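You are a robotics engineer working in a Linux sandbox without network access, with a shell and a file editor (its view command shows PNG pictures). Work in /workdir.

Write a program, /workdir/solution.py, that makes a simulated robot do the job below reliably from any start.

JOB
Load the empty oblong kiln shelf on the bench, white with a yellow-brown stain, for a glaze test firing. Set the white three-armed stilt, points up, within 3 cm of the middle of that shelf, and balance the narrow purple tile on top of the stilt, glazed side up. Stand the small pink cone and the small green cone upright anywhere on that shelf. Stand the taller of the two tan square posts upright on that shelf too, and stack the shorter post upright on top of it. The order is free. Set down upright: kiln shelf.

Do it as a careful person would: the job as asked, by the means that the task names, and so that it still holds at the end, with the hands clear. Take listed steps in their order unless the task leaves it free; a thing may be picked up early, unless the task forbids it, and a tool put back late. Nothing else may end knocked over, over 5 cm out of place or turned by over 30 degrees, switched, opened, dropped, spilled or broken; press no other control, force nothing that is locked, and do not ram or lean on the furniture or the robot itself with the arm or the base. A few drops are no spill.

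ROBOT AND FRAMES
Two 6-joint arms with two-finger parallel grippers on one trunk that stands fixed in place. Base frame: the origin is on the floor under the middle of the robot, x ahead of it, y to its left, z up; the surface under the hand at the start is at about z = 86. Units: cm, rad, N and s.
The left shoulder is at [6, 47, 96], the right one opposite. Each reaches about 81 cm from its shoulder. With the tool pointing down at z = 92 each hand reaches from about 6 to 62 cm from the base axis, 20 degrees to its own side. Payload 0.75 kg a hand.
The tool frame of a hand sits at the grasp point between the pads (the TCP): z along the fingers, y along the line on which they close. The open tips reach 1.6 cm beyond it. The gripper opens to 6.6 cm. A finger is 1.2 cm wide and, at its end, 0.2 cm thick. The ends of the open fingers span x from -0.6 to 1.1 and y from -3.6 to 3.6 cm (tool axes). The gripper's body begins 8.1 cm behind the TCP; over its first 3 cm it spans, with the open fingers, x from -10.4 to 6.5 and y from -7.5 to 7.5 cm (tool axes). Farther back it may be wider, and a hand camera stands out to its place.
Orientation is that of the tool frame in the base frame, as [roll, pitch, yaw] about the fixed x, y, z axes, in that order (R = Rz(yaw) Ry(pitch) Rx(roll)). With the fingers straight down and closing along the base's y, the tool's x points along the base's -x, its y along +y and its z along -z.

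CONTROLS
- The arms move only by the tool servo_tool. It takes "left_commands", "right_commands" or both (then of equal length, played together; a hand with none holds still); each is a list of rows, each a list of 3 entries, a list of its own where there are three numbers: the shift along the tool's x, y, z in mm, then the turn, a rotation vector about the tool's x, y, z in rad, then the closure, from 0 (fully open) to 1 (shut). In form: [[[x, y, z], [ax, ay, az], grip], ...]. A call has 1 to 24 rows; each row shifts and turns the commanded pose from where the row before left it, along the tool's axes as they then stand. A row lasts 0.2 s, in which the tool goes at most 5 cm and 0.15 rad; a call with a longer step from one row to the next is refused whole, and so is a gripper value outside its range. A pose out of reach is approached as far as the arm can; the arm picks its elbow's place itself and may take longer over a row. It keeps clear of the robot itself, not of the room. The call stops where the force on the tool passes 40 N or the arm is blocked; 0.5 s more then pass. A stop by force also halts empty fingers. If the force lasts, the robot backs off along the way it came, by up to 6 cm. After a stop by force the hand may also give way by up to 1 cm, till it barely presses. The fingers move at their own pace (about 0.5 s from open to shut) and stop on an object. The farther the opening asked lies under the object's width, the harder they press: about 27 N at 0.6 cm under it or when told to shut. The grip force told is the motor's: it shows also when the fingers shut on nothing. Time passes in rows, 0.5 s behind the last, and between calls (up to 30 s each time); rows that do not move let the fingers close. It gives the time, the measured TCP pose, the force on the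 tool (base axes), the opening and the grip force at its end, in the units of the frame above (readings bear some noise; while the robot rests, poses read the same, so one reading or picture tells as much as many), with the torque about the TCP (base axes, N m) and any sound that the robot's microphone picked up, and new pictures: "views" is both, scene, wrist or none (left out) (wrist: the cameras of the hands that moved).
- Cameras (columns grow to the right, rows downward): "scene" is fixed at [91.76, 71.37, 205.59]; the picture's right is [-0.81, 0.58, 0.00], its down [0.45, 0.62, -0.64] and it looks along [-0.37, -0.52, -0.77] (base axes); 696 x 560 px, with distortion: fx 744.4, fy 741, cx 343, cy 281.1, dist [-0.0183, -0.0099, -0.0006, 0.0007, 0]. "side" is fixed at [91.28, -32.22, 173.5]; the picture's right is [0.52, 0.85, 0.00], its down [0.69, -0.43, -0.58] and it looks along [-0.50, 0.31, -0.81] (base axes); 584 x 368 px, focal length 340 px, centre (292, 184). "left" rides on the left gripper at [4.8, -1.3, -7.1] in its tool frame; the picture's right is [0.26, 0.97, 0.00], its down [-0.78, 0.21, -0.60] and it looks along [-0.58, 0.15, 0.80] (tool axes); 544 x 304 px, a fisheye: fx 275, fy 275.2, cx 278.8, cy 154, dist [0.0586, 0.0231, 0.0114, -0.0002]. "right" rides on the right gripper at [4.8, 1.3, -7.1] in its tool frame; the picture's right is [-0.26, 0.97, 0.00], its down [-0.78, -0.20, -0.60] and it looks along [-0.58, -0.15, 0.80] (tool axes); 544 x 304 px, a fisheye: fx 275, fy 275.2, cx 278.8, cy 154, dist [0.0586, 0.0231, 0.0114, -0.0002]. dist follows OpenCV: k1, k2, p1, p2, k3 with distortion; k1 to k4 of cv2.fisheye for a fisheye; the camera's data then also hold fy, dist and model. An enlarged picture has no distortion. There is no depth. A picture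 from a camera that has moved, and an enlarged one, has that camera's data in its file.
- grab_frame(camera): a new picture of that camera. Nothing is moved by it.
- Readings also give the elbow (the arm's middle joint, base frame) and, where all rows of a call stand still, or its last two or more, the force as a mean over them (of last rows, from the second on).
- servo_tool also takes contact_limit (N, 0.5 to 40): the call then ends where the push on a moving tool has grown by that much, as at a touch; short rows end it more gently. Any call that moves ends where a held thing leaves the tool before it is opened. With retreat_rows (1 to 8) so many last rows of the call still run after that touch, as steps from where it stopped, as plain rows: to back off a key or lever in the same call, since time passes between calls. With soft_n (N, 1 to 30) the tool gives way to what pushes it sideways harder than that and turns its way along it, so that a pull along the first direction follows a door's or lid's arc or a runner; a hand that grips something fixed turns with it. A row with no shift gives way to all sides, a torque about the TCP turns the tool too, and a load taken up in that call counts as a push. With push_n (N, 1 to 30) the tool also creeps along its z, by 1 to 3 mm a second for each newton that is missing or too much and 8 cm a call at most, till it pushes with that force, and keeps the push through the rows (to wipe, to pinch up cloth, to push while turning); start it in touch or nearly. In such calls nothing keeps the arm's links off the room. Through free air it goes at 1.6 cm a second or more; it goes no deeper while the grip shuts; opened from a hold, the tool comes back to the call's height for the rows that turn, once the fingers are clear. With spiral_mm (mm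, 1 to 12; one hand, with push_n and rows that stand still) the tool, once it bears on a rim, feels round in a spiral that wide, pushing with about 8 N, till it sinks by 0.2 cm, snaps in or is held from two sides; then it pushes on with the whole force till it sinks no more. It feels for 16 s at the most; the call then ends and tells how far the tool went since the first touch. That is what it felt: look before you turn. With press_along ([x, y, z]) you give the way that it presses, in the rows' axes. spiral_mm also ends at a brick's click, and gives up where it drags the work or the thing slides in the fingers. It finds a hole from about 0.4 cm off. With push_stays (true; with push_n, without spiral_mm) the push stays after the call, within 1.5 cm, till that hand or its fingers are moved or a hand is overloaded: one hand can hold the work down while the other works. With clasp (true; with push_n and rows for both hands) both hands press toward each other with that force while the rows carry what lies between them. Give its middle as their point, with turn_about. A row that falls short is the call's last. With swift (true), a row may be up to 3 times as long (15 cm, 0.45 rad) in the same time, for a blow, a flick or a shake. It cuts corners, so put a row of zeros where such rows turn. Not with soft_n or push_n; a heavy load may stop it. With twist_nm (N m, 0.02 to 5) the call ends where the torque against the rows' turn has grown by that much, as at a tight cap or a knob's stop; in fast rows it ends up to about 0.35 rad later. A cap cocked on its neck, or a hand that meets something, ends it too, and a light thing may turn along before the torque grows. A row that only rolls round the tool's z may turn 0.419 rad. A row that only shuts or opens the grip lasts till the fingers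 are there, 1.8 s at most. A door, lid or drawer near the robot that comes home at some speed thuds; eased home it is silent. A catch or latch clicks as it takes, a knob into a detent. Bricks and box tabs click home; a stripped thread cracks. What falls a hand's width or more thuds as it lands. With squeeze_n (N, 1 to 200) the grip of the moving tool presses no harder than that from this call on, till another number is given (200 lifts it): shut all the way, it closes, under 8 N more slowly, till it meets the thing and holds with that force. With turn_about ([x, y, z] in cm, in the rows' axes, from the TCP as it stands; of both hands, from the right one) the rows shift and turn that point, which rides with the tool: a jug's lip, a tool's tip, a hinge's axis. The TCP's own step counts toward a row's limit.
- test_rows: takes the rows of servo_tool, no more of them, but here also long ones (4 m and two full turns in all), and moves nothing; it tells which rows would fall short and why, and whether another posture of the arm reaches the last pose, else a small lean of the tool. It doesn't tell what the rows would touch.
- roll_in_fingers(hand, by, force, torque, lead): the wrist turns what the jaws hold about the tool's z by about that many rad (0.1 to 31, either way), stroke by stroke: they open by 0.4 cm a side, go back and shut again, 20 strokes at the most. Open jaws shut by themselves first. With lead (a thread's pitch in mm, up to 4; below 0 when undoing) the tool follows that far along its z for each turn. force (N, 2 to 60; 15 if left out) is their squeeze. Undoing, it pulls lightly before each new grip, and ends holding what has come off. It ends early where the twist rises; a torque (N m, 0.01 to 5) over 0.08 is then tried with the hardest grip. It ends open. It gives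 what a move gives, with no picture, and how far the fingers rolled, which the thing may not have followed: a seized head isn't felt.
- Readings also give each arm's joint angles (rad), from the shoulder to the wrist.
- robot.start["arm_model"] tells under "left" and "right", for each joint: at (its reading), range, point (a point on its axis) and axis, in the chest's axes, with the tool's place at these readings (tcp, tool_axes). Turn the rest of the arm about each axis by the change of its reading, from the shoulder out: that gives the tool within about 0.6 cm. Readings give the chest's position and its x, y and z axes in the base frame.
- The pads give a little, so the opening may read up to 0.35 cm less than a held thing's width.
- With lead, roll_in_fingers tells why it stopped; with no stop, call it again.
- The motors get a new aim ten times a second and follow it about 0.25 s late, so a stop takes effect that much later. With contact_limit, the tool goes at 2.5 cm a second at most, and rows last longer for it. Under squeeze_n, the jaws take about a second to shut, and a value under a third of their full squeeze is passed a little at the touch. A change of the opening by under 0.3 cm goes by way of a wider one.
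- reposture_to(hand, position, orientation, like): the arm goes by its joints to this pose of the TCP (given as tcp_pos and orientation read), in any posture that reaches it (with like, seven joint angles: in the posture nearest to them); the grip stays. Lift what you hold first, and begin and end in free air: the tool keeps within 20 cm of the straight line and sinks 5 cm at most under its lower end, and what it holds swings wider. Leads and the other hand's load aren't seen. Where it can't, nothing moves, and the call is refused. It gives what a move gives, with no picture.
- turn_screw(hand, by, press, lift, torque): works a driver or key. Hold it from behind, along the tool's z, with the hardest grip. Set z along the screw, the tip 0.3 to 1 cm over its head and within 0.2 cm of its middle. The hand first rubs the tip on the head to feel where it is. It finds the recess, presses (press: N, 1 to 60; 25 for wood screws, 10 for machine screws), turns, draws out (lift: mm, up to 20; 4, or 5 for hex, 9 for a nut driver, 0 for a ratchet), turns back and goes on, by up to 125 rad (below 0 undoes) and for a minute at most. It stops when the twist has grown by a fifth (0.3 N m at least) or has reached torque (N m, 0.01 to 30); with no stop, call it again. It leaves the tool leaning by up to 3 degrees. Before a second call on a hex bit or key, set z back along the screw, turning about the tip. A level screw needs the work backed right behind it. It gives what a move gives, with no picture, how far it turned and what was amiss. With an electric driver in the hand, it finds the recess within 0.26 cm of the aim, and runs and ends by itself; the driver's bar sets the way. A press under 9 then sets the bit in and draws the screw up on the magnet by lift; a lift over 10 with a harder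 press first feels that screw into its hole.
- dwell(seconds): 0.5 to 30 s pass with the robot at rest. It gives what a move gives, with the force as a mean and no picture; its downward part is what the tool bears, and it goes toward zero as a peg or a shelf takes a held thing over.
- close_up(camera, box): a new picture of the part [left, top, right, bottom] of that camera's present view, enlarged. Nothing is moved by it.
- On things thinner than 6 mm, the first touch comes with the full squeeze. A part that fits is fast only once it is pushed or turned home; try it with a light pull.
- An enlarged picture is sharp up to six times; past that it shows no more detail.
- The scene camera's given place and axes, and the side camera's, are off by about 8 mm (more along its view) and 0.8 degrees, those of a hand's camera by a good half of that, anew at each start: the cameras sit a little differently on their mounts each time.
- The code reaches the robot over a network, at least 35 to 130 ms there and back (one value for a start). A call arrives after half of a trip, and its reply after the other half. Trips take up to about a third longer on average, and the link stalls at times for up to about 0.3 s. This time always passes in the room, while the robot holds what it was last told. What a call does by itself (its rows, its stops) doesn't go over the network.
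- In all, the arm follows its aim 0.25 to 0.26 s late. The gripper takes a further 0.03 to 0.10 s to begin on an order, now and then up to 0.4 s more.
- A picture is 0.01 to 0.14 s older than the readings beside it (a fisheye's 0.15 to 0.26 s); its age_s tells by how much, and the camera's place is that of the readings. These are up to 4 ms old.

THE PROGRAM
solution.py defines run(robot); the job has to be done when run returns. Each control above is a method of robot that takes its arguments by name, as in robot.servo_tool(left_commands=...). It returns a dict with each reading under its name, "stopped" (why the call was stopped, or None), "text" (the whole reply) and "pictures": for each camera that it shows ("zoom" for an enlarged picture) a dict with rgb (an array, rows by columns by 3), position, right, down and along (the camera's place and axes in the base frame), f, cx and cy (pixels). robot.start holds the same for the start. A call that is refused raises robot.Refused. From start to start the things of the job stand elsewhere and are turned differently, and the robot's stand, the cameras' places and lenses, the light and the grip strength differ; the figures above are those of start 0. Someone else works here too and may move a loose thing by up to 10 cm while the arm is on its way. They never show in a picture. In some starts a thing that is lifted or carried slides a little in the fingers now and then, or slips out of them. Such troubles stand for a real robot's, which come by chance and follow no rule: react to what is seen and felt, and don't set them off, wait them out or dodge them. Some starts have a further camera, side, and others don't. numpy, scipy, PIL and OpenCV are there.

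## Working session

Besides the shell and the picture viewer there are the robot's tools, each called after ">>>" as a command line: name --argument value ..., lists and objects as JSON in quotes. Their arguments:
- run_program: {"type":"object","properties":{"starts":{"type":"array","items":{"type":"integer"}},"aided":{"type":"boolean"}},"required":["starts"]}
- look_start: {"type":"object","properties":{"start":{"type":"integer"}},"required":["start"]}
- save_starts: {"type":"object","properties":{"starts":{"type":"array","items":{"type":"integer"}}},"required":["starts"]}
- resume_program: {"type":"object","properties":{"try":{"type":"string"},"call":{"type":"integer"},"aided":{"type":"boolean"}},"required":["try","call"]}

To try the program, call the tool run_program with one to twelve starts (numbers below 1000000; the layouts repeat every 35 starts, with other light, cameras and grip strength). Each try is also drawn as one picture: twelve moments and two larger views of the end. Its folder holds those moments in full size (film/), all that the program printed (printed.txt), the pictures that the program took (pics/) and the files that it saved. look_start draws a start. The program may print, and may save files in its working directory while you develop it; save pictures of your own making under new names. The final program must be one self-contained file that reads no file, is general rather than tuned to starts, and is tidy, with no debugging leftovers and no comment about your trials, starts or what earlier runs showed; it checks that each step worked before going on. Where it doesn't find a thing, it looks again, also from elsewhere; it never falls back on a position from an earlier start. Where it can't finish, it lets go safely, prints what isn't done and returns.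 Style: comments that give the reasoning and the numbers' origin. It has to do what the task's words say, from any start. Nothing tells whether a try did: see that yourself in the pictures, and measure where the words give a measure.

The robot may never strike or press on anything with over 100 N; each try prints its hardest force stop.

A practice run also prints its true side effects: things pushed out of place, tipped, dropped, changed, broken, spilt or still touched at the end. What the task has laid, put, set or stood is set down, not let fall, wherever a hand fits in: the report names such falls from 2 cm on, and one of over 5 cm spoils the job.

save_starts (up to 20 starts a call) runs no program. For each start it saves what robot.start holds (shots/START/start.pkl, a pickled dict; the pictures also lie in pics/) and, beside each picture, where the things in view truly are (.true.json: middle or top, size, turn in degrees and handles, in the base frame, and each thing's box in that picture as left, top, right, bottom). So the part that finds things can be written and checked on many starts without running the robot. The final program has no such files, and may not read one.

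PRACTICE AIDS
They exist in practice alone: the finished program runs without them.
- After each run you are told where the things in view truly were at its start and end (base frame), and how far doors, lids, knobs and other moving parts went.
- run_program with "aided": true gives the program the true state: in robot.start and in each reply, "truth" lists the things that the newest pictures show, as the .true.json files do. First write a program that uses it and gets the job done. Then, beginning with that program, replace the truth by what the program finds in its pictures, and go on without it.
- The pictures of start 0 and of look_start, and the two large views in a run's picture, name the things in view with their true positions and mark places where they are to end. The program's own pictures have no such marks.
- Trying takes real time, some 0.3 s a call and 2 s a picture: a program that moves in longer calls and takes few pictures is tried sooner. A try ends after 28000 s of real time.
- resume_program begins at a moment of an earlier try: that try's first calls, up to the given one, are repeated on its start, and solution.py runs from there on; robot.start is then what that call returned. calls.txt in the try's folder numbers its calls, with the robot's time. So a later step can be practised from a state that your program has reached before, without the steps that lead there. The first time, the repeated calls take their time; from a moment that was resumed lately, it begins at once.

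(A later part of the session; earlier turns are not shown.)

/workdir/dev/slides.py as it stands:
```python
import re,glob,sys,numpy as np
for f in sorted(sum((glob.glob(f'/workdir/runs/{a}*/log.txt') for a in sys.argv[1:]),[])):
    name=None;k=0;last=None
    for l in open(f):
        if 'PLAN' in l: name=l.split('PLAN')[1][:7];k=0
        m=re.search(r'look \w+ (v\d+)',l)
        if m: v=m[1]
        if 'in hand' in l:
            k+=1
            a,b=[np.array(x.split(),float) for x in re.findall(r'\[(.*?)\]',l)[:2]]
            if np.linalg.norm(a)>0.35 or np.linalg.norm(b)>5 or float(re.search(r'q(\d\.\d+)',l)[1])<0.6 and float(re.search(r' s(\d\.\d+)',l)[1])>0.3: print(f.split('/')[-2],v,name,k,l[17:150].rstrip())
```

>>> run_program --starts '[1000,1037,1074,1111,1148,1185,1222,1259,1296,1333,1370,1407]' --aided true

```text
start 1000: the program ran to its end; ended at 568 s after 273 calls; force stops 0; side effects: none; picture: runs/014_start1000/film.png
truly, at the start (base frame, cm): kiln stilt middle [37.1, -18.8, 87.2], turned 151.0 degrees; half kiln shelf top [67.9, -23.0, 88.2], turned 108.0 degrees; liner tile middle [37.3, -34.4, 86.5], turned 126.0 degrees; firing cone middle [27.0, -35.9, 87.1], turned -35.0 degrees; guard cone middle [35.1, -54.1, 87.1], turned -107.0 degrees; kiln post middle [27.2, -9.2, 91.1], turned 67.0 degrees; short kiln post middle [43.4, 12.1, 88.5], turned -84.0 degrees; guard cone tip middle [35.1, -54.2, 89.5], turned to 0.0 degrees (shut 0.0, open 95.0); firing cone tip middle [27.1, -35.9, 89.5], turned to 0.0 degrees (shut 0.0, open 95.0); square tile middle [57.0, 47.0, 86.5], turned -96.0 degrees; kitchen scale tare button middle [54.4, 59.5, 87.9], slid to -0.0 (shut 0.0, open 0.2); kitchen scale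 middle [63.0, 65.0, 86.9], turned -90.0 degrees; sponge middle [71.0, 45.0, 87.6]; half kiln shelf middle [67.9, -23.0, 87.1], turned 108.0 degrees
truly, at the end (base frame, cm): kiln stilt middle [68.2, -22.5, 89.4], turned 61.0 degrees; half kiln shelf top [67.9, -23.0, 88.2], turned 108.0 degrees; liner tile middle [68.3, -23.6, 89.9], turned -150.0 degrees; firing cone middle [64.6, -40.8, 89.3], turned -88.0 degrees; guard cone middle [56.4, -10.2, 89.3], turned -150.0 degrees; kiln post middle [72.5, -36.3, 93.3], turned 90.0 degrees; short kiln post middle [72.8, -36.3, 100.9], turned 180.0 degrees
truly, parts that move: guard cone tip turns from 0 (shut) to 95 (open) degrees: 0 at the start, 0 to 0 on the way, 0 at the end; firing cone tip turns from 0 (shut) to 95 (open) degrees: 0 at the start, 0 to 0 on the way, 0 at the end; kitchen scale tare button slides from 0 (shut) to 2 (open) mm: -0 at the start, -0 to -0 on the way, -0 at the end; second kiln isolator lever turns from -40 (shut) to 40 (open) degrees: 40 at the start, 40 to 40 on the way, 40 at the end
The shelf is loaded.
sim 567 real 862 cpu 155 calls 273 pics 71

start 1037: the program ran to its end; ended at 506 s after 246 calls; force stops 0; side effects: none; picture: runs/014_start1037/film.png
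truly, at the start (base frame, cm): kiln stilt middle [32.3, -2.0, 87.2], turned 87.0 degrees; half kiln shelf top [63.3, 13.5, 88.2], turned -100.0 degrees; liner tile middle [39.7, -6.5, 86.5], turned -102.0 degrees; firing cone middle [28.6, -9.4, 87.1], turned 175.0 degrees; guard cone middle [31.3, -19.8, 87.1], turned -74.0 degrees; kiln post middle [28.2, 11.5, 91.1], turned -84.0 degrees; short kiln post middle [37.3, 32.6, 88.5], turned -125.0 degrees; firing cone tip middle [28.5, -9.4, 89.5], turned to 0.0 degrees (shut 0.0, open 95.0); guard cone tip middle [31.3, -19.9, 89.5], turned to 0.0 degrees (shut 0.0, open 95.0); half kiln shelf middle [63.3, 13.5, 87.1], turned -100.0 degrees
truly, at the end (base frame, cm): kiln stilt middle [63.1, 14.0, 89.4], turned 91.0 degrees; half kiln shelf top [63.3, 13.5, 88.2], turned -100.0 degrees; liner tile middle [62.5, 13.0, 89.9], turned -59.0 degrees; firing cone middle [53.1, -4.1, 89.3], turned -135.0 degrees; guard cone middle [65.2, -7.7, 89.3], turned 45.0 degrees; kiln post middle [59.6, 33.6, 93.3], turned -15.0 degrees; short kiln post middle [59.5, 33.5, 100.9], turned -104.0 degrees
truly, parts that move: firing cone tip turns from 0 (shut) to 95 (open) degrees: 0 at the start, 0 to 0 on the way, 0 at the end; guard cone tip turns from 0 (shut) to 95 (open) degrees: 0 at the start, 0 to 0 on the way, 0 at the end
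Looking again, as the tile is not where it was.
The shelf is loaded.
sim 506 real 789 cpu 115 calls 246 pics 60

start 1074: the program ran to its end; ended at 497 s after 244 calls; force stops 0; side effects: none; picture: runs/014_start1074/film.png
truly, at the start (base frame, cm): kiln stilt middle [28.4, 6.5, 87.2], turned 73.0 degrees; half kiln shelf top [60.6, 10.9, 88.2], turned 100.0 degrees; liner tile middle [34.9, -8.5, 86.5], turned -177.0 degrees; firing cone middle [29.6, -2.2, 87.1], turned -74.0 degrees; guard cone middle [25.1, -28.0, 87.1], turned 85.0 degrees; kiln post middle [25.1, 22.9, 91.1], turned 176.0 degrees; short kiln post middle [34.5, 40.0, 88.5], turned -93.0 degrees; firing cone tip middle [29.6, -2.3, 89.5], turned to 0.0 degrees (shut 0.0, open 95.0); guard cone tip middle [25.1, -27.9, 89.5], turned to 0.0 degrees (shut 0.0, open 95.0); half kiln shelf middle [60.6, 10.9, 87.1], turned 100.0 degrees
truly, at the end (base frame, cm): kiln stilt middle [60.3, 11.2, 89.4], turned 150.0 degrees; half kiln shelf top [60.6, 10.9, 88.2], turned 100.0 degrees; liner tile middle [61.7, 11.4, 89.9], turned 121.0 degrees; firing cone middle [50.9, 26.9, 89.3], turned -30.0 degrees; guard cone middle [55.6, -11.0, 89.3], turned 30.0 degrees; kiln post middle [59.1, 31.9, 93.3], turned -105.0 degrees; short kiln post middle [59.3, 31.9, 100.9], turned -104.0 degrees; kitchen scale tare button middle [54.4, 79.5, 87.9], slid to -0.0 (shut 0.0, open 0.2)
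truly, parts that move: firing cone tip turns from 0 (shut) to 95 (open) degrees: 0 at the start, 0 to 0 on the way, 0 at the end; guard cone tip turns from 0 (shut) to 95 (open) degrees: 0 at the start, 0 to 0 on the way, 0 at the end; kitchen scale tare button slides from 0 (shut) to 2 (open) mm: -0 at the start, -0 to -0 on the way, -0 at the end
The shelf is loaded.
sim 497 real 790 cpu 116 calls 244 pics 57

start 1111: the program ran to its end; ended at 465 s after 241 calls; force stops 0; side effects: none; picture: runs/014_start1111/film.png
truly, at the start (base frame, cm): kiln stilt middle [26.7, -4.5, 87.2], turned -26.0 degrees; half kiln shelf top [57.2, -6.3, 88.2], turned -77.0 degrees; liner tile middle [36.1, -12.9, 86.5], turned 87.0 degrees; firing cone middle [27.9, -19.2, 87.1], turned 29.0 degrees; guard cone middle [32.8, -35.2, 87.1], turned 15.0 degrees; kiln post middle [33.8, 9.0, 91.1], turned 15.0 degrees; short kiln post middle [31.7, 26.9, 88.5], turned -56.0 degrees; firing cone tip middle [27.9, -19.1, 89.5], turned to 0.0 degrees (shut 0.0, open 95.0); guard cone tip middle [32.9, -35.2, 89.5], turned to 0.0 degrees (shut 0.0, open 95.0); half kiln shelf middle [57.2, -6.3, 87.1], turned -77.0 degrees
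truly, at the end (base frame, cm): kiln stilt middle [57.2, -7.5, 89.4], turned -29.0 degrees; half kiln shelf top [57.2, -6.3, 88.2], turned -77.0 degrees; liner tile middle [57.2, -7.2, 89.9], turned 63.0 degrees; firing cone middle [55.0, -26.6, 89.3], turned 30.0 degrees; guard cone middle [51.6, -20.2, 89.3], turned -29.0 degrees; kiln post middle [46.0, 10.6, 93.3], turned 45.0 degrees; short kiln post middle [46.1, 10.5, 100.9], turned -44.0 degrees; kitchen scale tare button middle [54.4, 69.5, 87.9], slid to -0.0 (shut 0.0, open 0.2)
truly, parts that move: firing cone tip turns from 0 (shut) to 95 (open) degrees: 0 at the start, 0 to 0 on the way, 0 at the end; guard cone tip turns from 0 (shut) to 95 (open) degrees: 0 at the start, 0 to 0 on the way, 0 at the end; kitchen scale tare button slides from 0 (shut) to 2 (open) mm: -0 at the start, -0 to -0 on the way, -0 at the end
The shelf is loaded.
sim 464 real 730 cpu 108 calls 241 pics 59

start 1148: the program ran to its end; ended at 484 s after 242 calls; force stops 0; side effects: none; picture: runs/014_start1148/film.png
truly, at the start (base frame, cm): kiln stilt middle [26.4, -6.6, 87.2], turned -170.0 degrees; half kiln shelf top [63.7, -22.6, 88.2], turned -92.0 degrees; liner tile middle [30.4, -21.3, 86.5], turned -22.0 degrees; firing cone middle [31.6, -37.8, 87.1], turned -170.0 degrees; guard cone middle [44.5, -46.4, 87.1], turned -152.0 degrees; kiln post middle [40.4, 13.2, 91.1], turned -163.0 degrees; short kiln post middle [32.4, 15.3, 88.5], turned 178.0 degrees; firing cone tip middle [31.5, -37.8, 89.5], turned to 0.0 degrees (shut 0.0, open 95.0); guard cone tip middle [44.4, -46.5, 89.5], turned to 0.0 degrees (shut 0.0, open 95.0); kitchen scale tare button middle [54.4,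 59.5, 87.9], slid to -0.0 (shut 0.0, open 0.2); square tile middle [57.0, 47.0, 86.5], turned -96.0 degrees; half kiln shelf middle [63.7, -22.6, 87.1], turned -92.0 degrees
truly, at the end (base frame, cm): kiln stilt middle [63.1, -22.7, 89.4], turned -180.0 degrees; half kiln shelf top [63.7, -22.6, 88.2], turned -92.0 degrees; liner tile middle [64.0, -23.2, 89.9], turned 30.0 degrees; firing cone middle [56.1, -39.8, 89.3], turned -180.0 degrees; guard cone middle [70.2, -42.0, 89.3], turned -87.0 degrees; kiln post middle [55.5, -1.6, 93.3], turned 127.0 degrees; short kiln post middle [55.8, -1.6, 100.9], turned 127.0 degrees
truly, parts that move: firing cone tip turns from 0 (shut) to 95 (open) degrees: 0 at the start, 0 to 0 on the way, 0 at the end; guard cone tip turns from 0 (shut) to 95 (open) degrees: 0 at the start, 0 to 0 on the way, 0 at the end; kitchen scale tare button slides from 0 (shut) to 2 (open) mm: -0 at the start, -0 to -0 on the way, -0 at the end; second kiln isolator lever turns from -40 (shut) to 40 (open) degrees: 40 at the start, 40 to 40 on the way, 40 at the end
The shelf is loaded.
sim 484 real 732 cpu 107 calls 242 pics 61

start 1185: the program ran to its end; ended at 484 s after 228 calls; force stops 0; side effects: none; picture: runs/014_start1185/film.png
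truly, at the start (base frame, cm): kiln stilt middle [27.2, 5.2, 87.2], turned 168.0 degrees; half kiln shelf top [54.6, 11.4, 88.2], turned -76.0 degrees; liner tile middle [32.9, -5.0, 86.5], turned -90.0 degrees; firing cone middle [26.9, -10.5, 87.1], turned 157.0 degrees; guard cone middle [25.2, -31.6, 87.1], turned 108.0 degrees; kiln post middle [31.5, 22.3, 91.1], turned 148.0 degrees; short kiln post middle [26.1, 33.5, 88.5], turned 1.0 degrees; firing cone tip middle [26.8, -10.4, 89.5], turned to 0.0 degrees (shut 0.0, open 95.0); guard cone tip middle [25.2, -31.5, 89.5], turned to 0.0 degrees (shut 0.0, open 95.0); half kiln shelf middle [54.6, 11.4, 87.1], turned -76.0 degrees
truly, at the end (base frame, cm): kiln stilt middle [54.5, 11.9, 89.4], turned 120.0 degrees; half kiln shelf top [54.6, 11.4, 88.2], turned -76.0 degrees; liner tile middle [54.6, 10.9, 89.9], turned -29.0 degrees; firing cone middle [51.4, -11.1, 89.3], turned 135.0 degrees; guard cone middle [49.4, -2.5, 89.3], turned 32.0 degrees; kiln post middle [43.5, 26.5, 93.3], turned 150.0 degrees; short kiln post middle [43.4, 26.3, 100.9], turned -31.0 degrees
truly, parts that move: firing cone tip turns from 0 (shut) to 95 (open) degrees: 0 at the start, 0 to 0 on the way, 0 at the end; guard cone tip turns from 0 (shut) to 95 (open) degrees: 0 at the start, 0 to 0 on the way, 0 at the end
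The shelf is loaded.
sim 484 real 795 cpu 125 calls 228 pics 58

start 1222: the program ran to its end; ended at 488 s after 237 calls; force stops 0; side effects: none; picture: runs/014_start1222/film.png
truly, at the start (base frame, cm): kiln stilt middle [32.3, 8.6, 87.2], turned -61.0 degrees; half kiln shelf top [64.9, 16.6, 88.2], turned 69.0 degrees; liner tile middle [32.4, -0.2, 86.5], turned -21.0 degrees; firing cone middle [25.9, -7.8, 87.1], turned -166.0 degrees; guard cone middle [38.8, -19.3, 87.1], turned 22.0 degrees; kiln post middle [31.2, 28.1, 91.1], turned -97.0 degrees; short kiln post middle [30.2, 35.5, 88.5], turned 138.0 degrees; firing cone tip middle [25.8, -7.8, 89.5], turned to 0.0 degrees (shut 0.0, open 95.0); guard cone tip middle [38.9, -19.3, 89.5], turned to 0.0 degrees (shut 0.0, open 95.0); half kiln shelf middle [64.9, 16.6, 87.1], turned 69.0 degrees
truly, at the end (base frame, cm): kiln stilt middle [63.7, 16.6, 89.4], turned -106.0 degrees; half kiln shelf top [64.9, 16.6, 88.2], turned 69.0 degrees; liner tile middle [63.5, 16.6, 89.9], turned -15.0 degrees; firing cone middle [50.9, 5.1, 89.3], turned -135.0 degrees; guard cone middle [57.6, -2.8, 89.3], turned 134.0 degrees; kiln post middle [64.6, 35.3, 93.3], turned -15.0 degrees; short kiln post middle [64.7, 35.3, 100.9], turned -104.0 degrees
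truly, parts that move: firing cone tip turns from 0 (shut) to 95 (open) degrees: 0 at the start, 0 to 0 on the way, 0 at the end; guard cone tip turns from 0 (shut) to 95 (open) degrees: 0 at the start, 0 to 0 on the way, 0 at the end
The shelf is loaded.
sim 488 real 778 cpu 118 calls 237 pics 61

start 1259: the program ran to its end; ended at 524 s after 241 calls; force stops 0; side effects: none; picture: runs/014_start1259/film.png
truly, at the start (base frame, cm): kiln stilt middle [31.6, 7.0, 87.2], turned -109.0 degrees; half kiln shelf top [52.6, 7.4, 88.2], turned 87.0 degrees; liner tile middle [30.2, -6.1, 86.5], turned -110.0 degrees; firing cone middle [25.2, -24.0, 87.1], turned 66.0 degrees; guard cone middle [35.5, -24.8, 87.1], turned 121.0 degrees; kiln post middle [28.5, 19.0, 91.1], turned -124.0 degrees; short kiln post middle [29.1, 41.9, 88.5], turned -103.0 degrees; firing cone tip middle [25.3, -23.9, 89.5], turned to 0.0 degrees (shut 0.0, open 95.0); guard cone tip middle [35.5, -24.8, 89.5], turned to 0.0 degrees (shut 0.0, open 95.0); half kiln shelf middle [52.6, 7.4, 87.1], turned 87.0 degrees
truly, at the end (base frame, cm): kiln stilt middle [53.3, 7.4, 89.4], turned 29.0 degrees; half kiln shelf top [52.6, 7.4, 88.2], turned 87.0 degrees; liner tile middle [53.1, 7.5, 89.9], turned -61.0 degrees; firing cone middle [44.6, -11.4, 89.3], turned 44.0 degrees; guard cone middle [58.7, -12.1, 89.3], turned 30.0 degrees; kiln post middle [46.6, 26.9, 93.3], turned -120.0 degrees; short kiln post middle [46.6, 26.7, 100.9], turned -121.0 degrees
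truly, parts that move: firing cone tip turns from 0 (shut) to 95 (open) degrees: 0 at the start, 0 to 0 on the way, 0 at the end; guard cone tip turns from 0 (shut) to 95 (open) degrees: 0 at the start, 0 to 0 on the way, 0 at the end
Looking again, as the tile is not where it was.
The shelf is loaded.
sim 523 real 798 cpu 126 calls 241 pics 59

start 1296: the program ran to its end; ended at 471 s after 239 calls; force stops 0; side effects: none; picture: runs/014_start1296/film.png
truly, at the start (base frame, cm): kiln stilt middle [29.1, 19.0, 87.2], turned 2.0 degrees; half kiln shelf top [53.3, 13.3, 88.2], turned -88.0 degrees; liner tile middle [27.0, -0.4, 86.5], turned 92.0 degrees; firing cone middle [28.7, -15.6, 87.1], turned 47.0 degrees; guard cone middle [35.7, -26.4, 87.1], turned -45.0 degrees; kiln post middle [32.1, 32.3, 91.1], turned -27.0 degrees; short kiln post middle [37.2, 43.0, 88.5], turned 96.0 degrees; firing cone tip middle [28.8, -15.5, 89.5], turned to 0.0 degrees (shut 0.0, open 95.0); guard cone tip middle [35.8, -26.5, 89.5], turned to 0.0 degrees (shut 0.0, open 95.0); half kiln shelf middle [53.3, 13.3, 87.1], turned -88.0 degrees
truly, at the end (base frame, cm): kiln stilt middle [52.9, 12.9, 89.4], turned -104.0 degrees; half kiln shelf top [53.3, 13.3, 88.2], turned -88.0 degrees; liner tile middle [52.7, 13.0, 89.9], turned 166.0 degrees; firing cone middle [45.4, -7.9, 89.3], turned 44.0 degrees; guard cone middle [59.2, -7.4, 89.3], turned 31.0 degrees; kiln post middle [45.8, 30.5, 93.3], turned -15.0 degrees; short kiln post middle [45.8, 30.5, 100.9], turned 75.0 degrees
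truly, parts that move: firing cone tip turns from 0 (shut) to 95 (open) degrees: 0 at the start, 0 to 0 on the way, 0 at the end; guard cone tip turns from 0 (shut) to 95 (open) degrees: 0 at the start, 0 to 0 on the way, 0 at the end
The shelf is loaded.
sim 471 real 767 cpu 115 calls 239 pics 62

start 1333: the program ran to its end; ended at 484 s after 236 calls; force stops 0; side effects: none; picture: runs/014_start1333/film.png
truly, at the start (base frame, cm): kiln stilt middle [25.9, 5.8, 87.2], turned 67.0 degrees; half kiln shelf top [58.7, 5.2, 88.2], turned -77.0 degrees; liner tile middle [29.6, -2.8, 86.5], turned -19.0 degrees; firing cone middle [26.2, -12.8, 87.1], turned 76.0 degrees; guard cone middle [36.1, -32.2, 87.1], turned 51.0 degrees; kiln post middle [29.8, 14.2, 91.1], turned 73.0 degrees; short kiln post middle [26.1, 24.7, 88.5], turned -12.0 degrees; firing cone tip middle [26.2, -12.7, 89.5], turned to 0.0 degrees (shut 0.0, open 95.0); guard cone tip middle [36.1, -32.1, 89.5], turned to 0.0 degrees (shut 0.0, open 95.0); half kiln shelf middle [58.7, 5.2, 87.1], turned -77.0 degrees
truly, at the end (base frame, cm): kiln stilt middle [58.3, 5.8, 89.4], turned 0.0 degrees; half kiln shelf top [58.7, 5.2, 88.2], turned -77.0 degrees; liner tile middle [57.2, 5.4, 89.9], turned -31.0 degrees; firing cone middle [56.3, -15.1, 89.3], turned 31.0 degrees; guard cone middle [52.9, -8.6, 89.3], turned 32.0 degrees; kiln post middle [47.3, 22.2, 93.3], turned 60.0 degrees; short kiln post middle [47.0, 22.3, 100.9], turned -32.0 degrees
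truly, parts that move: firing cone tip turns from 0 (shut) to 95 (open) degrees: 0 at the start, 0 to 0 on the way, 0 at the end; guard cone tip turns from 0 (shut) to 95 (open) degrees: 0 at the start, 0 to 0 on the way, 0 at the end
The shelf is loaded.
sim 484 real 793 cpu 126 calls 236 pics 58

start 1370: the program ran to its end; ended at 480 s after 233 calls; force stops 0; side effects: none; picture: runs/014_start1370/film.png
truly, at the start (base frame, cm): kiln stilt middle [30.8, 8.9, 87.2], turned -112.0 degrees; half kiln shelf top [63.0, 10.3, 88.2], turned 73.0 degrees; liner tile middle [38.8, 2.8, 86.5], turned -92.0 degrees; firing cone middle [26.4, -9.2, 87.1], turned 142.0 degrees; guard cone middle [40.0, -21.6, 87.1], turned 174.0 degrees; kiln post middle [28.4, 20.7, 91.1], turned 61.0 degrees; short kiln post middle [44.6, 46.0, 88.5], turned 147.0 degrees; firing cone tip middle [26.3, -9.2, 89.5], turned to 0.0 degrees (shut 0.0, open 95.0); guard cone tip middle [39.9, -21.6, 89.5], turned to 0.0 degrees (shut 0.0, open 95.0); half kiln shelf middle [63.0, 10.3, 87.1], turned 73.0 degrees
truly, at the end (base frame, cm): kiln stilt middle [62.5, 10.8, 89.4], turned 43.0 degrees; half kiln shelf top [63.0, 10.3, 88.2], turned 73.0 degrees; liner tile middle [62.4, 10.9, 89.9], turned -47.0 degrees; firing cone middle [50.4, -7.6, 89.3], turned 134.0 degrees; guard cone middle [62.3, -11.2, 89.3], turned -136.0 degrees; kiln post middle [61.2, 29.0, 93.3], turned 74.0 degrees; short kiln post middle [61.2, 29.0, 100.9], turned 162.0 degrees; kitchen scale tare button middle [54.4, 79.5, 87.9], slid to -0.0 (shut 0.0, open 0.2)
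truly, parts that move: firing cone tip turns from 0 (shut) to 95 (open) degrees: 0 at the start, 0 to 0 on the way, 0 at the end; guard cone tip turns from 0 (shut) to 95 (open) degrees: 0 at the start, 0 to 0 on the way, 0 at the end; kitchen scale tare button slides from 0 (shut) to 2 (open) mm: -0 at the start, -0 to -0 on the way, -0 at the end
The shelf is loaded.
sim 480 real 745 cpu 108 calls 233 pics 57

start 1407: the program ran to its end; ended at 502 s after 237 calls; force stops 0; side effects: none; picture: runs/014_start1407/film.png
truly, at the start (base frame, cm): kiln stilt middle [34.5, -14.9, 87.2], turned 69.0 degrees; half kiln shelf top [64.5, -14.5, 88.2], turned -72.0 degrees; liner tile middle [42.0, -22.4, 86.5], turned -87.0 degrees; firing cone middle [32.0, -46.8, 87.1], turned 103.0 degrees; guard cone middle [29.8, -40.2, 87.1], turned -110.0 degrees; kiln post middle [35.0, 7.3, 91.1], turned 19.0 degrees; short kiln post middle [39.6, 16.3, 88.5], turned -136.0 degrees; guard cone tip middle [29.8, -40.3, 89.5], turned to 0.0 degrees (shut 0.0, open 95.0); firing cone tip middle [32.0, -46.7, 89.5], turned to 0.0 degrees (shut 0.0, open 95.0); half kiln shelf middle [64.5, -14.5, 87.1], turned -72.0 degrees
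truly, at the end (base frame, cm): kiln stilt middle [63.4, -14.5, 89.4], turned 105.0 degrees; half kiln shelf top [64.5, -14.5, 88.2], turned -72.0 degrees; liner tile middle [63.2, -14.5, 89.9], turned -165.0 degrees; firing cone middle [61.6, -33.8, 89.3], turned 16.0 degrees; guard cone middle [52.9, -1.7, 89.3], turned -135.0 degrees; kiln post middle [57.8, 5.4, 93.3], turned -44.0 degrees; short kiln post middle [57.9, 5.5, 100.9], turned -45.0 degrees
truly, parts that move: guard cone tip turns from 0 (shut) to 95 (open) degrees: 0 at the start, 0 to 0 on the way, 0 at the end; firing cone tip turns from 0 (shut) to 95 (open) degrees: 0 at the start, 0 to 0 on the way, 0 at the end; kitchen scale tare button slides from 0 (shut) to 2 (open) mm: -0 at the start, -0 to -0 on the way, -0 at the end; second kiln isolator lever turns from -40 (shut) to 40 (open) degrees: 40 at the start, 40 to 40 on the way, 40 at the end
The shelf is loaded.
sim 502 real 739 cpu 110 calls 237 pics 59
```

```bash
cd /workdir && cp -r dev/p*.py keep/ && python dev/slides.py 014 | cut -c1-170; for d in runs/014_*; do echo $d $(grep "TRUTH tile" $d/log.txt | tail -1 | cut -c20-) $(grep -c "NOT LOCATED" $d/log.txt) $(grep -c "HUNTED" $d/log.txt) $(grep -c "PLAN" $d/log.txt); done; grep -h "TRUTH" runs/014_*/log.txt | grep -E " t([4-9]|[1-9][0-9]) " | cut -c1-100 | head -30
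```

```text
014_start1000 v035  green  2  q0.94 s0.70 u0.89 [ 0.13  0.03 -0.08] [-0.88  7.01  0.84] gap 2.5 (56.23 -12.57 89.91 y-150 t7.4)
014_start1037 v033  green  2  q0.96 s0.58 u0.91 [ 0.31  0.03 -0.45] [-0.86  4.56 -0.56] gap 2.48 (64.08 -6.75 90.03 y46 t4.6)
014_start1148 v034  green  1  q0.91 s0.74 u0.68 [ 0.17 -0.06 -0.37] [ 1.11 -1.71  1.55] gap 3.29 (44.16 -45.78 87.79 y-155 t1.8)
014_start1148 v041  tall p 2  q0.88 s0.61 u0.12 [1.02 0.27 0.26] [-3.26  0.13  1.98] gap 4.28 (55.72 0.13 89.27 y-44 t3.4)
014_start1185 v044  short  2  q0.96 s0.83 u0.69 [-0.01  0.02  0.41] [-0.28  0.54 -0.16] gap 3.72 (37.37 22.15 100.82 y-25 t0.8)
014_start1222 v047  short  2  q0.99 s0.73 u0.51 [0.22 0.02 0.34] [-0.49  1.87 -0.34] gap 3.73 (60.66 32.70 101.10 y154 t2.2)
014_start1259 v010  stilt  1  q1.00 s0.15 u0.17 [ 0.39  0.04 -0.15] [ 0.4   0.39 -0.48] gap 1.1 (31.31 7.36 87.74 y12 t0.8)
014_start1259 v011  stilt  2  q0.95 s0.14 u0.51 [ 0.11  0.02 -0.11] [-0.76  5.13  0.16] gap 1.1 (51.70 7.45 90.07 y150 t5.3)
014_start1333 v044  short  2  q0.99 s0.78 u0.49 [0.21 0.01 0.84] [0.28 2.06 0.08] gap 3.74 (45.29 17.29 100.35 y61 t2.5)
014_start1370 v010  stilt  1  q1.00 s0.08 u0.35 [-0.34  0.03  0.14] [-0.53 -2.   -1.03] gap 1.07 (27.88 10.55 87.65 y10 t2.1)
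014_start1370 v030  green  1  q0.97 s0.71 u0.86 [ 0.13  0.05 -0.3 ] [-1.    5.74 -0.04] gap 2.49 (37.16 -20.42 87.93 y175 t5.6)
014_start1407 v026  pink c 1  q0.99 s0.66 u0.49 [0.05 0.1  0.22] [ 1.03 -5.44  0.13] gap 2.45 (32.77 -47.62 87.47 y102 t5.8)
014_start1407 v027  pink c 2  q0.97 s0.69 u0.79 [0.14 0.01 0.31] [-3.   13.53  0.71] gap 2.45 (62.53 -34.96 89.70 y16 t14.3)
014_start1407 v039  tall p 2  q0.84 s0.57 u0.19 [0.97 0.04 0.39] [-0.26 24.83 -1.8 ] gap 4.2 (57.32 6.80 89.78 y-44 t24.8)
runs/014_start1000 tile [ 68.3 -23.6 90. ] y-150.0 t2 foot 89.4 0 3 6
runs/014_start1037 tile [62.5 13. 89.9] y-59.0 t0 foot 89.4 0 0 6
runs/014_start1074 tile [61.8 11.4 89.9] y120.0 t0 foot 89.4 0 0 6
runs/014_start1111 tile [57.2 -7.2 89.9] y63.0 t0 foot 89.4 0 0 6
runs/014_start1148 tile [ 64. -23.2 90. ] y30.0 t1 foot 89.3 0 0 6
runs/014_start1185 tile [54.6 10.9 90. ] y-29.0 t1 foot 89.5 0 0 6
runs/014_start1222 tile [63.5 16.6 89.9] y-15.0 t1 foot 89.3 0 0 6
runs/014_start1259 tile [53.1 7.5 89.9] y-61.0 t1 foot 89.3 0 0 7
runs/014_start1296 tile [52.7 13. 89.9] y166.0 t1 foot 89.3 0 0 6
runs/014_start1333 tile [57.2 5.4 89.9] y-31.0 t1 foot 89.3 0 0 6
runs/014_start1370 tile [62.4 10.9 89.9] y-47.0 t0 foot 89.4 0 0 6
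runs/014_start1407 tile [ 63.2 -14.5 89.9] y-165.0 t1 foot 89.3 0 0 6
 111.3       TRUTH stilt [ 52.3 -20.4  90.1] y107.0 t18 foot 87.6
 116.3       TRUTH stilt [ 68.1 -22.4  90.1] y62.0 t19 foot 87.6
 120.2       TRUTH stilt [ 68.3 -22.3  89.9] y61.0 t16 foot 87.6
 121.4       TRUTH stilt [ 68.1 -22.3  89.6] y61.0 t6 foot 87.9
 304.9       TRUTH green cone [ 56.3 -10.2  89.6] y-150.0 t5 foot 88.4
 307.2       TRUTH green cone [ 56.4 -10.1  89.4] y-150.0 t5 foot 88.2
 269.1       TRUTH pink cone [53.2 -4.1 91.2] y-135.0 t4 foot 90.0
 275.1       TRUTH pink cone [53.2 -4.  89.4] y-135.0 t4 foot 88.2
 276.3       TRUTH pink cone [53.  -4.1 89.4] y-135.0 t4 foot 88.2
 338.6       TRUTH green cone [65.2 -7.7 91.1] y45.0 t5 foot 89.9
 340.7       TRUTH green cone [65.  -7.5 89.8] y45.0 t5 foot 88.6
 341.9       TRUTH green cone [65.1 -8.  89.8] y45.0 t4 foot 88.5
 344.3       TRUTH green cone [65.2 -7.8 89.4] y45.0 t5 foot 88.2
 355.3       TRUTH tall post [47.7  5.9 91.2] y157.0 t4 foot 86.0
 129.5       TRUTH stilt [54.5 11.9 89.9] y120.0 t4 foot 88.5
 126.4       TRUTH stilt [38.6  6.9 90.8] y-62.0 t4 foot 89.3
 131.2       TRUTH stilt [45.9  7.2 91.1] y-17.0 t4 foot 89.6
 136.2       TRUTH stilt [52.8  7.6 91.1] y29.0 t4 foot 89.6
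 261.4       TRUTH pink cone [ 56.1 -15.1  90. ] y32.0 t4 foot 88.8
 262.5       TRUTH pink cone [ 56.4 -15.1  89.7] y31.0 t4 foot 88.5
 263.7       TRUTH pink cone [ 56.4 -15.1  89.4] y31.0 t4 foot 88.2
 313.9       TRUTH green cone [ 62.1 -11.3  91.1] y-136.0 t6 foot 89.8
 318.0       TRUTH green cone [ 62.2 -11.3  89.8] y-136.0 t6 foot 88.5
 319.2       TRUTH green cone [ 62.3 -11.3  89.5] y-136.0 t6 foot 88.2
 251.8       TRUTH pink cone [ 61.4 -33.8  90.8] y16.0 t7 foot 89.5
 257.6       TRUTH pink cone [ 61.4 -33.9  91. ] y16.0 t6 foot 89.7
 259.6       TRUTH pink cone [ 61.4 -33.8  89.9] y16.0 t7 foot 88.6
 260.8       TRUTH pink cone [ 61.4 -33.8  89.5] y16.0 t7 foot 88.2
 376.4       TRUTH tall post [44.6  6.4 93.6] y-11.0 t18 foot 88.1
 380.4       TRUTH tall post [57.1  6.6 93.9] y-44.0 t24 foot 88.4
```

View /workdir/runs/014_start1074/film.png

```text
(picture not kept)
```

```bash
cd /workdir && awk '/PLAN stilt/{f=1} f{print} /PLAN pink/{exit}' runs/014_start1000/log.txt | cut -c1-165 | head -42; grep -n -B6 -A3 HUNTED runs/014_start1000/log.txt | cut -c1-150 | head -60
```

```text
  77.2 PLAN stilt 2.9 1s right (37.51 -21.40 86.00 y31) -> (67.87 -25.41 88.20 y-60) lean 35 at [-1.05 -1.82  0.48] c42
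  80.5   gap 3.6 -> 3.61 c43
  89.4   look right v009 c47 was off [ 0.04 -0.05 -0.06] [-0.18 -0.05 -0.02] deg sd 0.01 
  89.4    check stilt True q0.96 s0.98 [0.01 0.06 0.  ] [ 0.   -0.    0.43] 
  89.4   move right [ 37.63 -25.18  91.98] first None miss [-0.03  0.03  0.13] 0.6 deg calls 0 lead [0. 0. 0. 0. 0. 0.]
  93.0   move right [ 37.6  -23.98  88.19] first [-0.02 -0.04  0.18] miss [-0.02 -0.04  0.18] 0.4 deg calls 1 lead [0. 0. 0. 0. 0. 0.]
  93.8   look right v010 c50 was off [ 0.02  0.03 -0.  ] [0.04 0.04 0.05] deg sd 0.01 
  93.8    check stilt True q0.94 s0.71 [0.01 0.06 0.  ] [ 0.   -0.   -0.36] 
 100.5   move right [ 37.58 -23.38  86.48] first [-0.02  0.09  0.14] miss [-0.   -0.06  0.1 ] 0.3 deg calls 4 lead [ 1.  2. -8. -6.  4.  7.]
 101.9   gap 0 -> 1.06 c55
 103.8       TRUTH stilt [ 37.1 -18.9  89. ] y152.0 t0 foot 87.8
 103.8   move right [ 37.59 -23.33  88.18] first [-0.05  0.07  0.02] miss [-0.05  0.07  0.02] 0.2 deg calls 1 lead [ 1.  1. -4. -3.  2.  3.]
 104.6   look right v011 c58 was off [-0.04  0.01  0.01] [-0.09 -0.03 -0.05] deg sd 0.01 
 104.6    in hand q0.94 s0.16 u0.96 [ 0. -0.  0.] [0. 0. 0.] gap 1.06 (37.62 -21.30 87.86 y31)
 104.6  replan stilt 1.9 1s right False -> (67.87 -25.41 88.20 y-60) lean 35 at [-1.02 -1.77  0.38] c58
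 111.3       TRUTH stilt [ 52.3 -20.4  90.1] y107.0 t18 foot 87.6
 116.3       TRUTH stilt [ 68.1 -22.4  90.1] y62.0 t19 foot 87.6
 116.3   follow right 11.0 miss [ 0.04 -0.17  0.08] q [ 0.47  0.72  1.07 -0.36  0.82  0.6 ]
 117.1   look right v012 c62 was off [ 0.03 -0.06  0.03] [ 0.18  0.07 -0.13] deg sd 0.04 
 117.1    in hand q0.92 s0.16 u0.61 [ 0. -0.  0.] [0. 0. 0.] gap 1.06 (67.92 -25.28 90.01 y-60)
 117.1   move right [ 65.83 -25.41  90.38] first None miss [-0.04 -0.13 -0.02] 0.4 deg calls 0 lead [ 0.  0. -2. -2.  1.  2.]
 120.2       TRUTH stilt [ 68.3 -22.3  89.9] y61.0 t16 foot 87.6
 121.4       TRUTH stilt [ 68.1 -22.3  89.6] y61.0 t6 foot 87.9
 123.7   move right [ 65.83 -25.41  89.08] first [-0.18 -0.27 -0.88] miss [ 0.05 -0.18 -0.03] 0.3 deg calls 4 lead [-7. 12. -3.  9. 13. -2.]
 124.8       TRUTH stilt [ 68.1 -22.5  89.4] y60.0 t1 foot 88.2
 127.2   move right [ 65.83 -25.41  88.52] first None miss [-0.13 -0.02 -0.17] 0.3 deg calls 3 lead [-8. 14.  3. 12.  9. -5.]
 128.6   gap 3.6 -> 3.54 c70
 131.5   move right [ 64.03 -25.21  94.04] first [0.09 0.17 0.88] miss [0.09 0.17 0.88] 0.7 deg calls 1 lead [-4.  7.  1.  6.  5. -2.]
 132.4   look right v013 c73 was off [-0.04  0.   -0.  ] [0.02 0.06 0.04] deg sd 0.02 
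 132.4    check stilt True q0.89 s0.90 [0.05 0.01 0.  ] [-0.   -0.   -0.06] 
 141.9   scene v014 c76
 141.9   scene v015 c77 [ 67.92 -25.4   90.2 ]
 141.9    check stilt True q0.93 s1.00 [0. 0. 0.] [0. 0. 0.] 
 141.9   scene v016 c78 [ 26.85 -38.18  88.  ]
 141.9    check pink cone True q0.98 s1.00 [0. 0. 0.] [0. 0. 0.] 
 141.9 PLAN tile 5.1 1s right (37.19 -36.73 86.00 y125) -> (68.20 -25.87 89.37 y-150) lean 28 at [4.8  0.   0.43] c78
 145.7   gap 4.3 -> 4.29 c79
 151.0   look right v017 c82 was off [-0.03  0.12 -0.07] [ 0.09 -0.23 -0.01] deg sd 0.02 
 151.0    check pink cone True q0.96 s0.91 [ 0.04 -0.02  0.  ] [-0.    0.   -0.81] 
 151.0    check tile True q0.98 s1.00 [ 0.01 -0.01  0.  ] [-0.   -0.    0.02] 
 151.0   move right [ 33.62 -31.71  91.93] first None miss [ 0.2  -0.03  0.13] 0.7 deg calls 0 lead [-0.  1.  0.  1.  1. -0.]
 154.7   move right [ 34.16 -32.47  88.17] first [0.1  0.14 0.12] miss [0.1  0.14 0.12] 0.3 deg calls 1 lead [-0.  0.  0.  0.  0. -0.]
250- 499.5    check pink cone False q0.00 s0.32 [0. 0. 0.] [0. 0. 0.] LOST
251- 499.5    search pink cone False 1.7s
252- 499.5    search pink cone False 2.4s
253- 507.8   gap 6.6 -> 6.58 c252
254- 513.0   look right v053 c255 was off [-0.02  0.05  0.01] [ 0.14 -0.05 -0.05] deg sd 0.02 
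255- 513.0    search pink cone (64.55 -43.20 88.20 y-89) 1.1s
256: 513.0 HUNTED pink cone True
257- 522.9   scene v054 c258
258- 522.9   scene v055 c259 [ 64.55 -43.2   90.2 ]
259- 522.9    search pink cone False 2.6s
260- 522.9    check pink cone False q0.00 s0.33 [0. 0. 0.] [0. 0. 0.] LOST
261- 522.9    search pink cone False 1.5s
262- 522.9    search pink cone False 2.7s
263- 522.9   gap 6.6 -> 6.58 c259
264- 535.7   look right v056 c262 was off [ 0.02 -0.02 -0.01] [-0.    0.03 -0.  ] deg sd 0.02 
265- 535.7    search pink cone (64.56 -43.20 88.20 y-89) 1.0s
266: 535.7 HUNTED pink cone True
267- 545.5   scene v057 c265
268- 545.5   scene v058 c266 [ 64.56 -43.2   90.2 ]
269- 545.5    search pink cone False 2.2s
270- 545.5    check pink cone False q0.00 s0.32 [0. 0. 0.] [0. 0. 0.] LOST
271- 545.5    search pink cone False 1.2s
272- 545.5    search pink cone False 2.5s
273- 545.5   gap 6.6 -> 6.58 c266
274- 557.3   look right v059 c269 was off [-0.01 -0.01  0.02] [ 0.03 -0.04 -0.  ] deg sd 0.02 
275- 557.3    search pink cone (64.56 -43.20 88.20 y-89) 1.0s
276: 557.3 HUNTED pink cone True
277- 567.1   scene v060 c272
278- 567.1   scene v061 c273 [ 64.56 -43.2   90.2 ]
279- 567.1    search pink cone (64.44 -43.24 88.20 y-84) 2.5s
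```

```bash
cd /workdir && awk '/PLAN tall/{f=1} f{print} /PLAN short/{exit}' runs/014_start1148/log.txt | cut -c1-165 | head -50
```

```text
 325.3 PLAN tall post 3.9 1s left (40.61 14.10 86.00 y17) -> (55.83 -0.59 88.20 y-45) lean 46 at [0.   0.   6.15] c166
 325.3   gap 6.6 -> 6.6 c166
 335.9   look left v038 c171 was off [ 0.06  0.07 -0.16] [ 0.09 -0.13  0.16] deg sd 0.02 
 335.9    check tall post True q0.97 s0.83 [-0.04 -0.    0.  ] [0.   0.   0.28] 
 335.9   move left [37.93 13.3  98.65] first None miss [0.11 0.01 0.36] 0.6 deg calls 0 lead [0. 0. 0. 0. 0. 0.]
 340.4   move left [39.9  13.89 93.81] first [0.06 0.03 0.15] miss [0.06 0.03 0.15] 0.2 deg calls 1 lead [0. 0. 0. 0. 0. 0.]
 341.2   look left v039 c174 was off [ 0.03  0.03 -0.01] [-0.01 -0.    0.06] deg sd 0.02 
 341.2    check tall post True q0.95 s0.89 [-0.04 -0.11  0.  ] [-0.    0.   -2.99] 
 344.8   move left [40.53 13.99 92.15] first [0.06 0.03 0.13] miss [0.06 0.03 0.13] 0.3 deg calls 1 lead [0. 0. 0. 0. 0. 0.]
 346.7   gap 0 -> 4.2 c176
 348.8       TRUTH tall post [40.4 13.2 92.8] y-163.0 t1 foot 87.7
 348.8   move left [40.47 13.96 93.82] first [-0.   -0.09  0.19] miss [-0.   -0.09  0.19] 0.2 deg calls 1 lead [0. 0. 0. 0. 0. 0.]
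 349.6   look left v040 c179 was off [-0.02 -0.03  0.02] [ 0.06 -0.04 -0.04] deg sd 0.02 
 349.6    in hand q1.00 s0.74 u0.84 [-0.15  0.02  0.06] [-2.29 -0.51 -1.84] gap 4.2 (40.62 14.13 87.79 y17)
 349.6  replan tall post 3.5 1s left False -> (55.83 -0.59 88.20 y-45) lean 45 at [-0.21 -0.02  5.95] c179
 355.3       TRUTH tall post [47.7  5.9 91.2] y157.0 t4 foot 86.0
 359.1       TRUTH tall post [55.2 -0.9 93.4] y127.0 t3 foot 88.2
 359.1   follow left 11.0 miss [ 0.17  0.05 -0.1 ] q [ 0.73  0.72  0.96  0.16  0.7  -0.07]
 359.9   look left v041 c183 was off [-0.06 -0.02  0.04] [-0.1   0.12 -0.11] deg sd 0.02 
 359.9    in hand q0.88 s0.61 u0.12 [1.02 0.27 0.26] [-3.26  0.13  1.98] gap 4.28 (55.72 0.13 89.27 y-44 t3.4)
 364.4       TRUTH tall post [55.5 -1.5 94.3] y127.0 t0 foot 89.2
 364.4   move left [55.86 -0.99 96.88] first [-0.    0.06 -0.12] miss [-0.    0.06 -0.12] 0.2 deg calls 1 lead [0. 0. 0. 0. 0. 0.]
 366.4       TRUTH tall post [55.5 -1.6 93.3] y127.0 t0 foot 88.2
 370.2   move left [55.86 -0.99 95.58] first [-0.07  0.13 -0.4 ] miss [-0.03  0.06 -0.39] 0.6 deg calls 4 lead [-2.  9. -1. -0. 15.  8.]
 373.9   move left [55.86 -0.99 95.02] first None miss [-0.11  0.09 -0.92] 1.1 deg calls 3 lead [-2. 15.  9. -2. 15.  9.]
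 375.4   gap 6.6 -> 6.57 c192
 378.8   move left [ 54.1    1.42 100.85] first [ 0.25 -0.05  0.71] miss [ 0.25 -0.05  0.71] 1.0 deg calls 1 lead [-1.  8.  5. -1.  8.  5.]
 379.6   look left v042 c195 was off [-0.04 -0.07  0.02] [-0.01 -0.07  0.04] deg sd 0.02 
 379.6    check tall post True q0.97 s0.89 [-0.16 -0.22  0.  ] [ 0.   -0.   -7.46] 
 391.7   scene v043 c199
 391.7 PLAN short post 5.3 4s right (32.62 16.27 86.00 y-3) -> (55.67 -0.82 98.35 y-52) lean 46 at [0.   0.   2.52] c199
```

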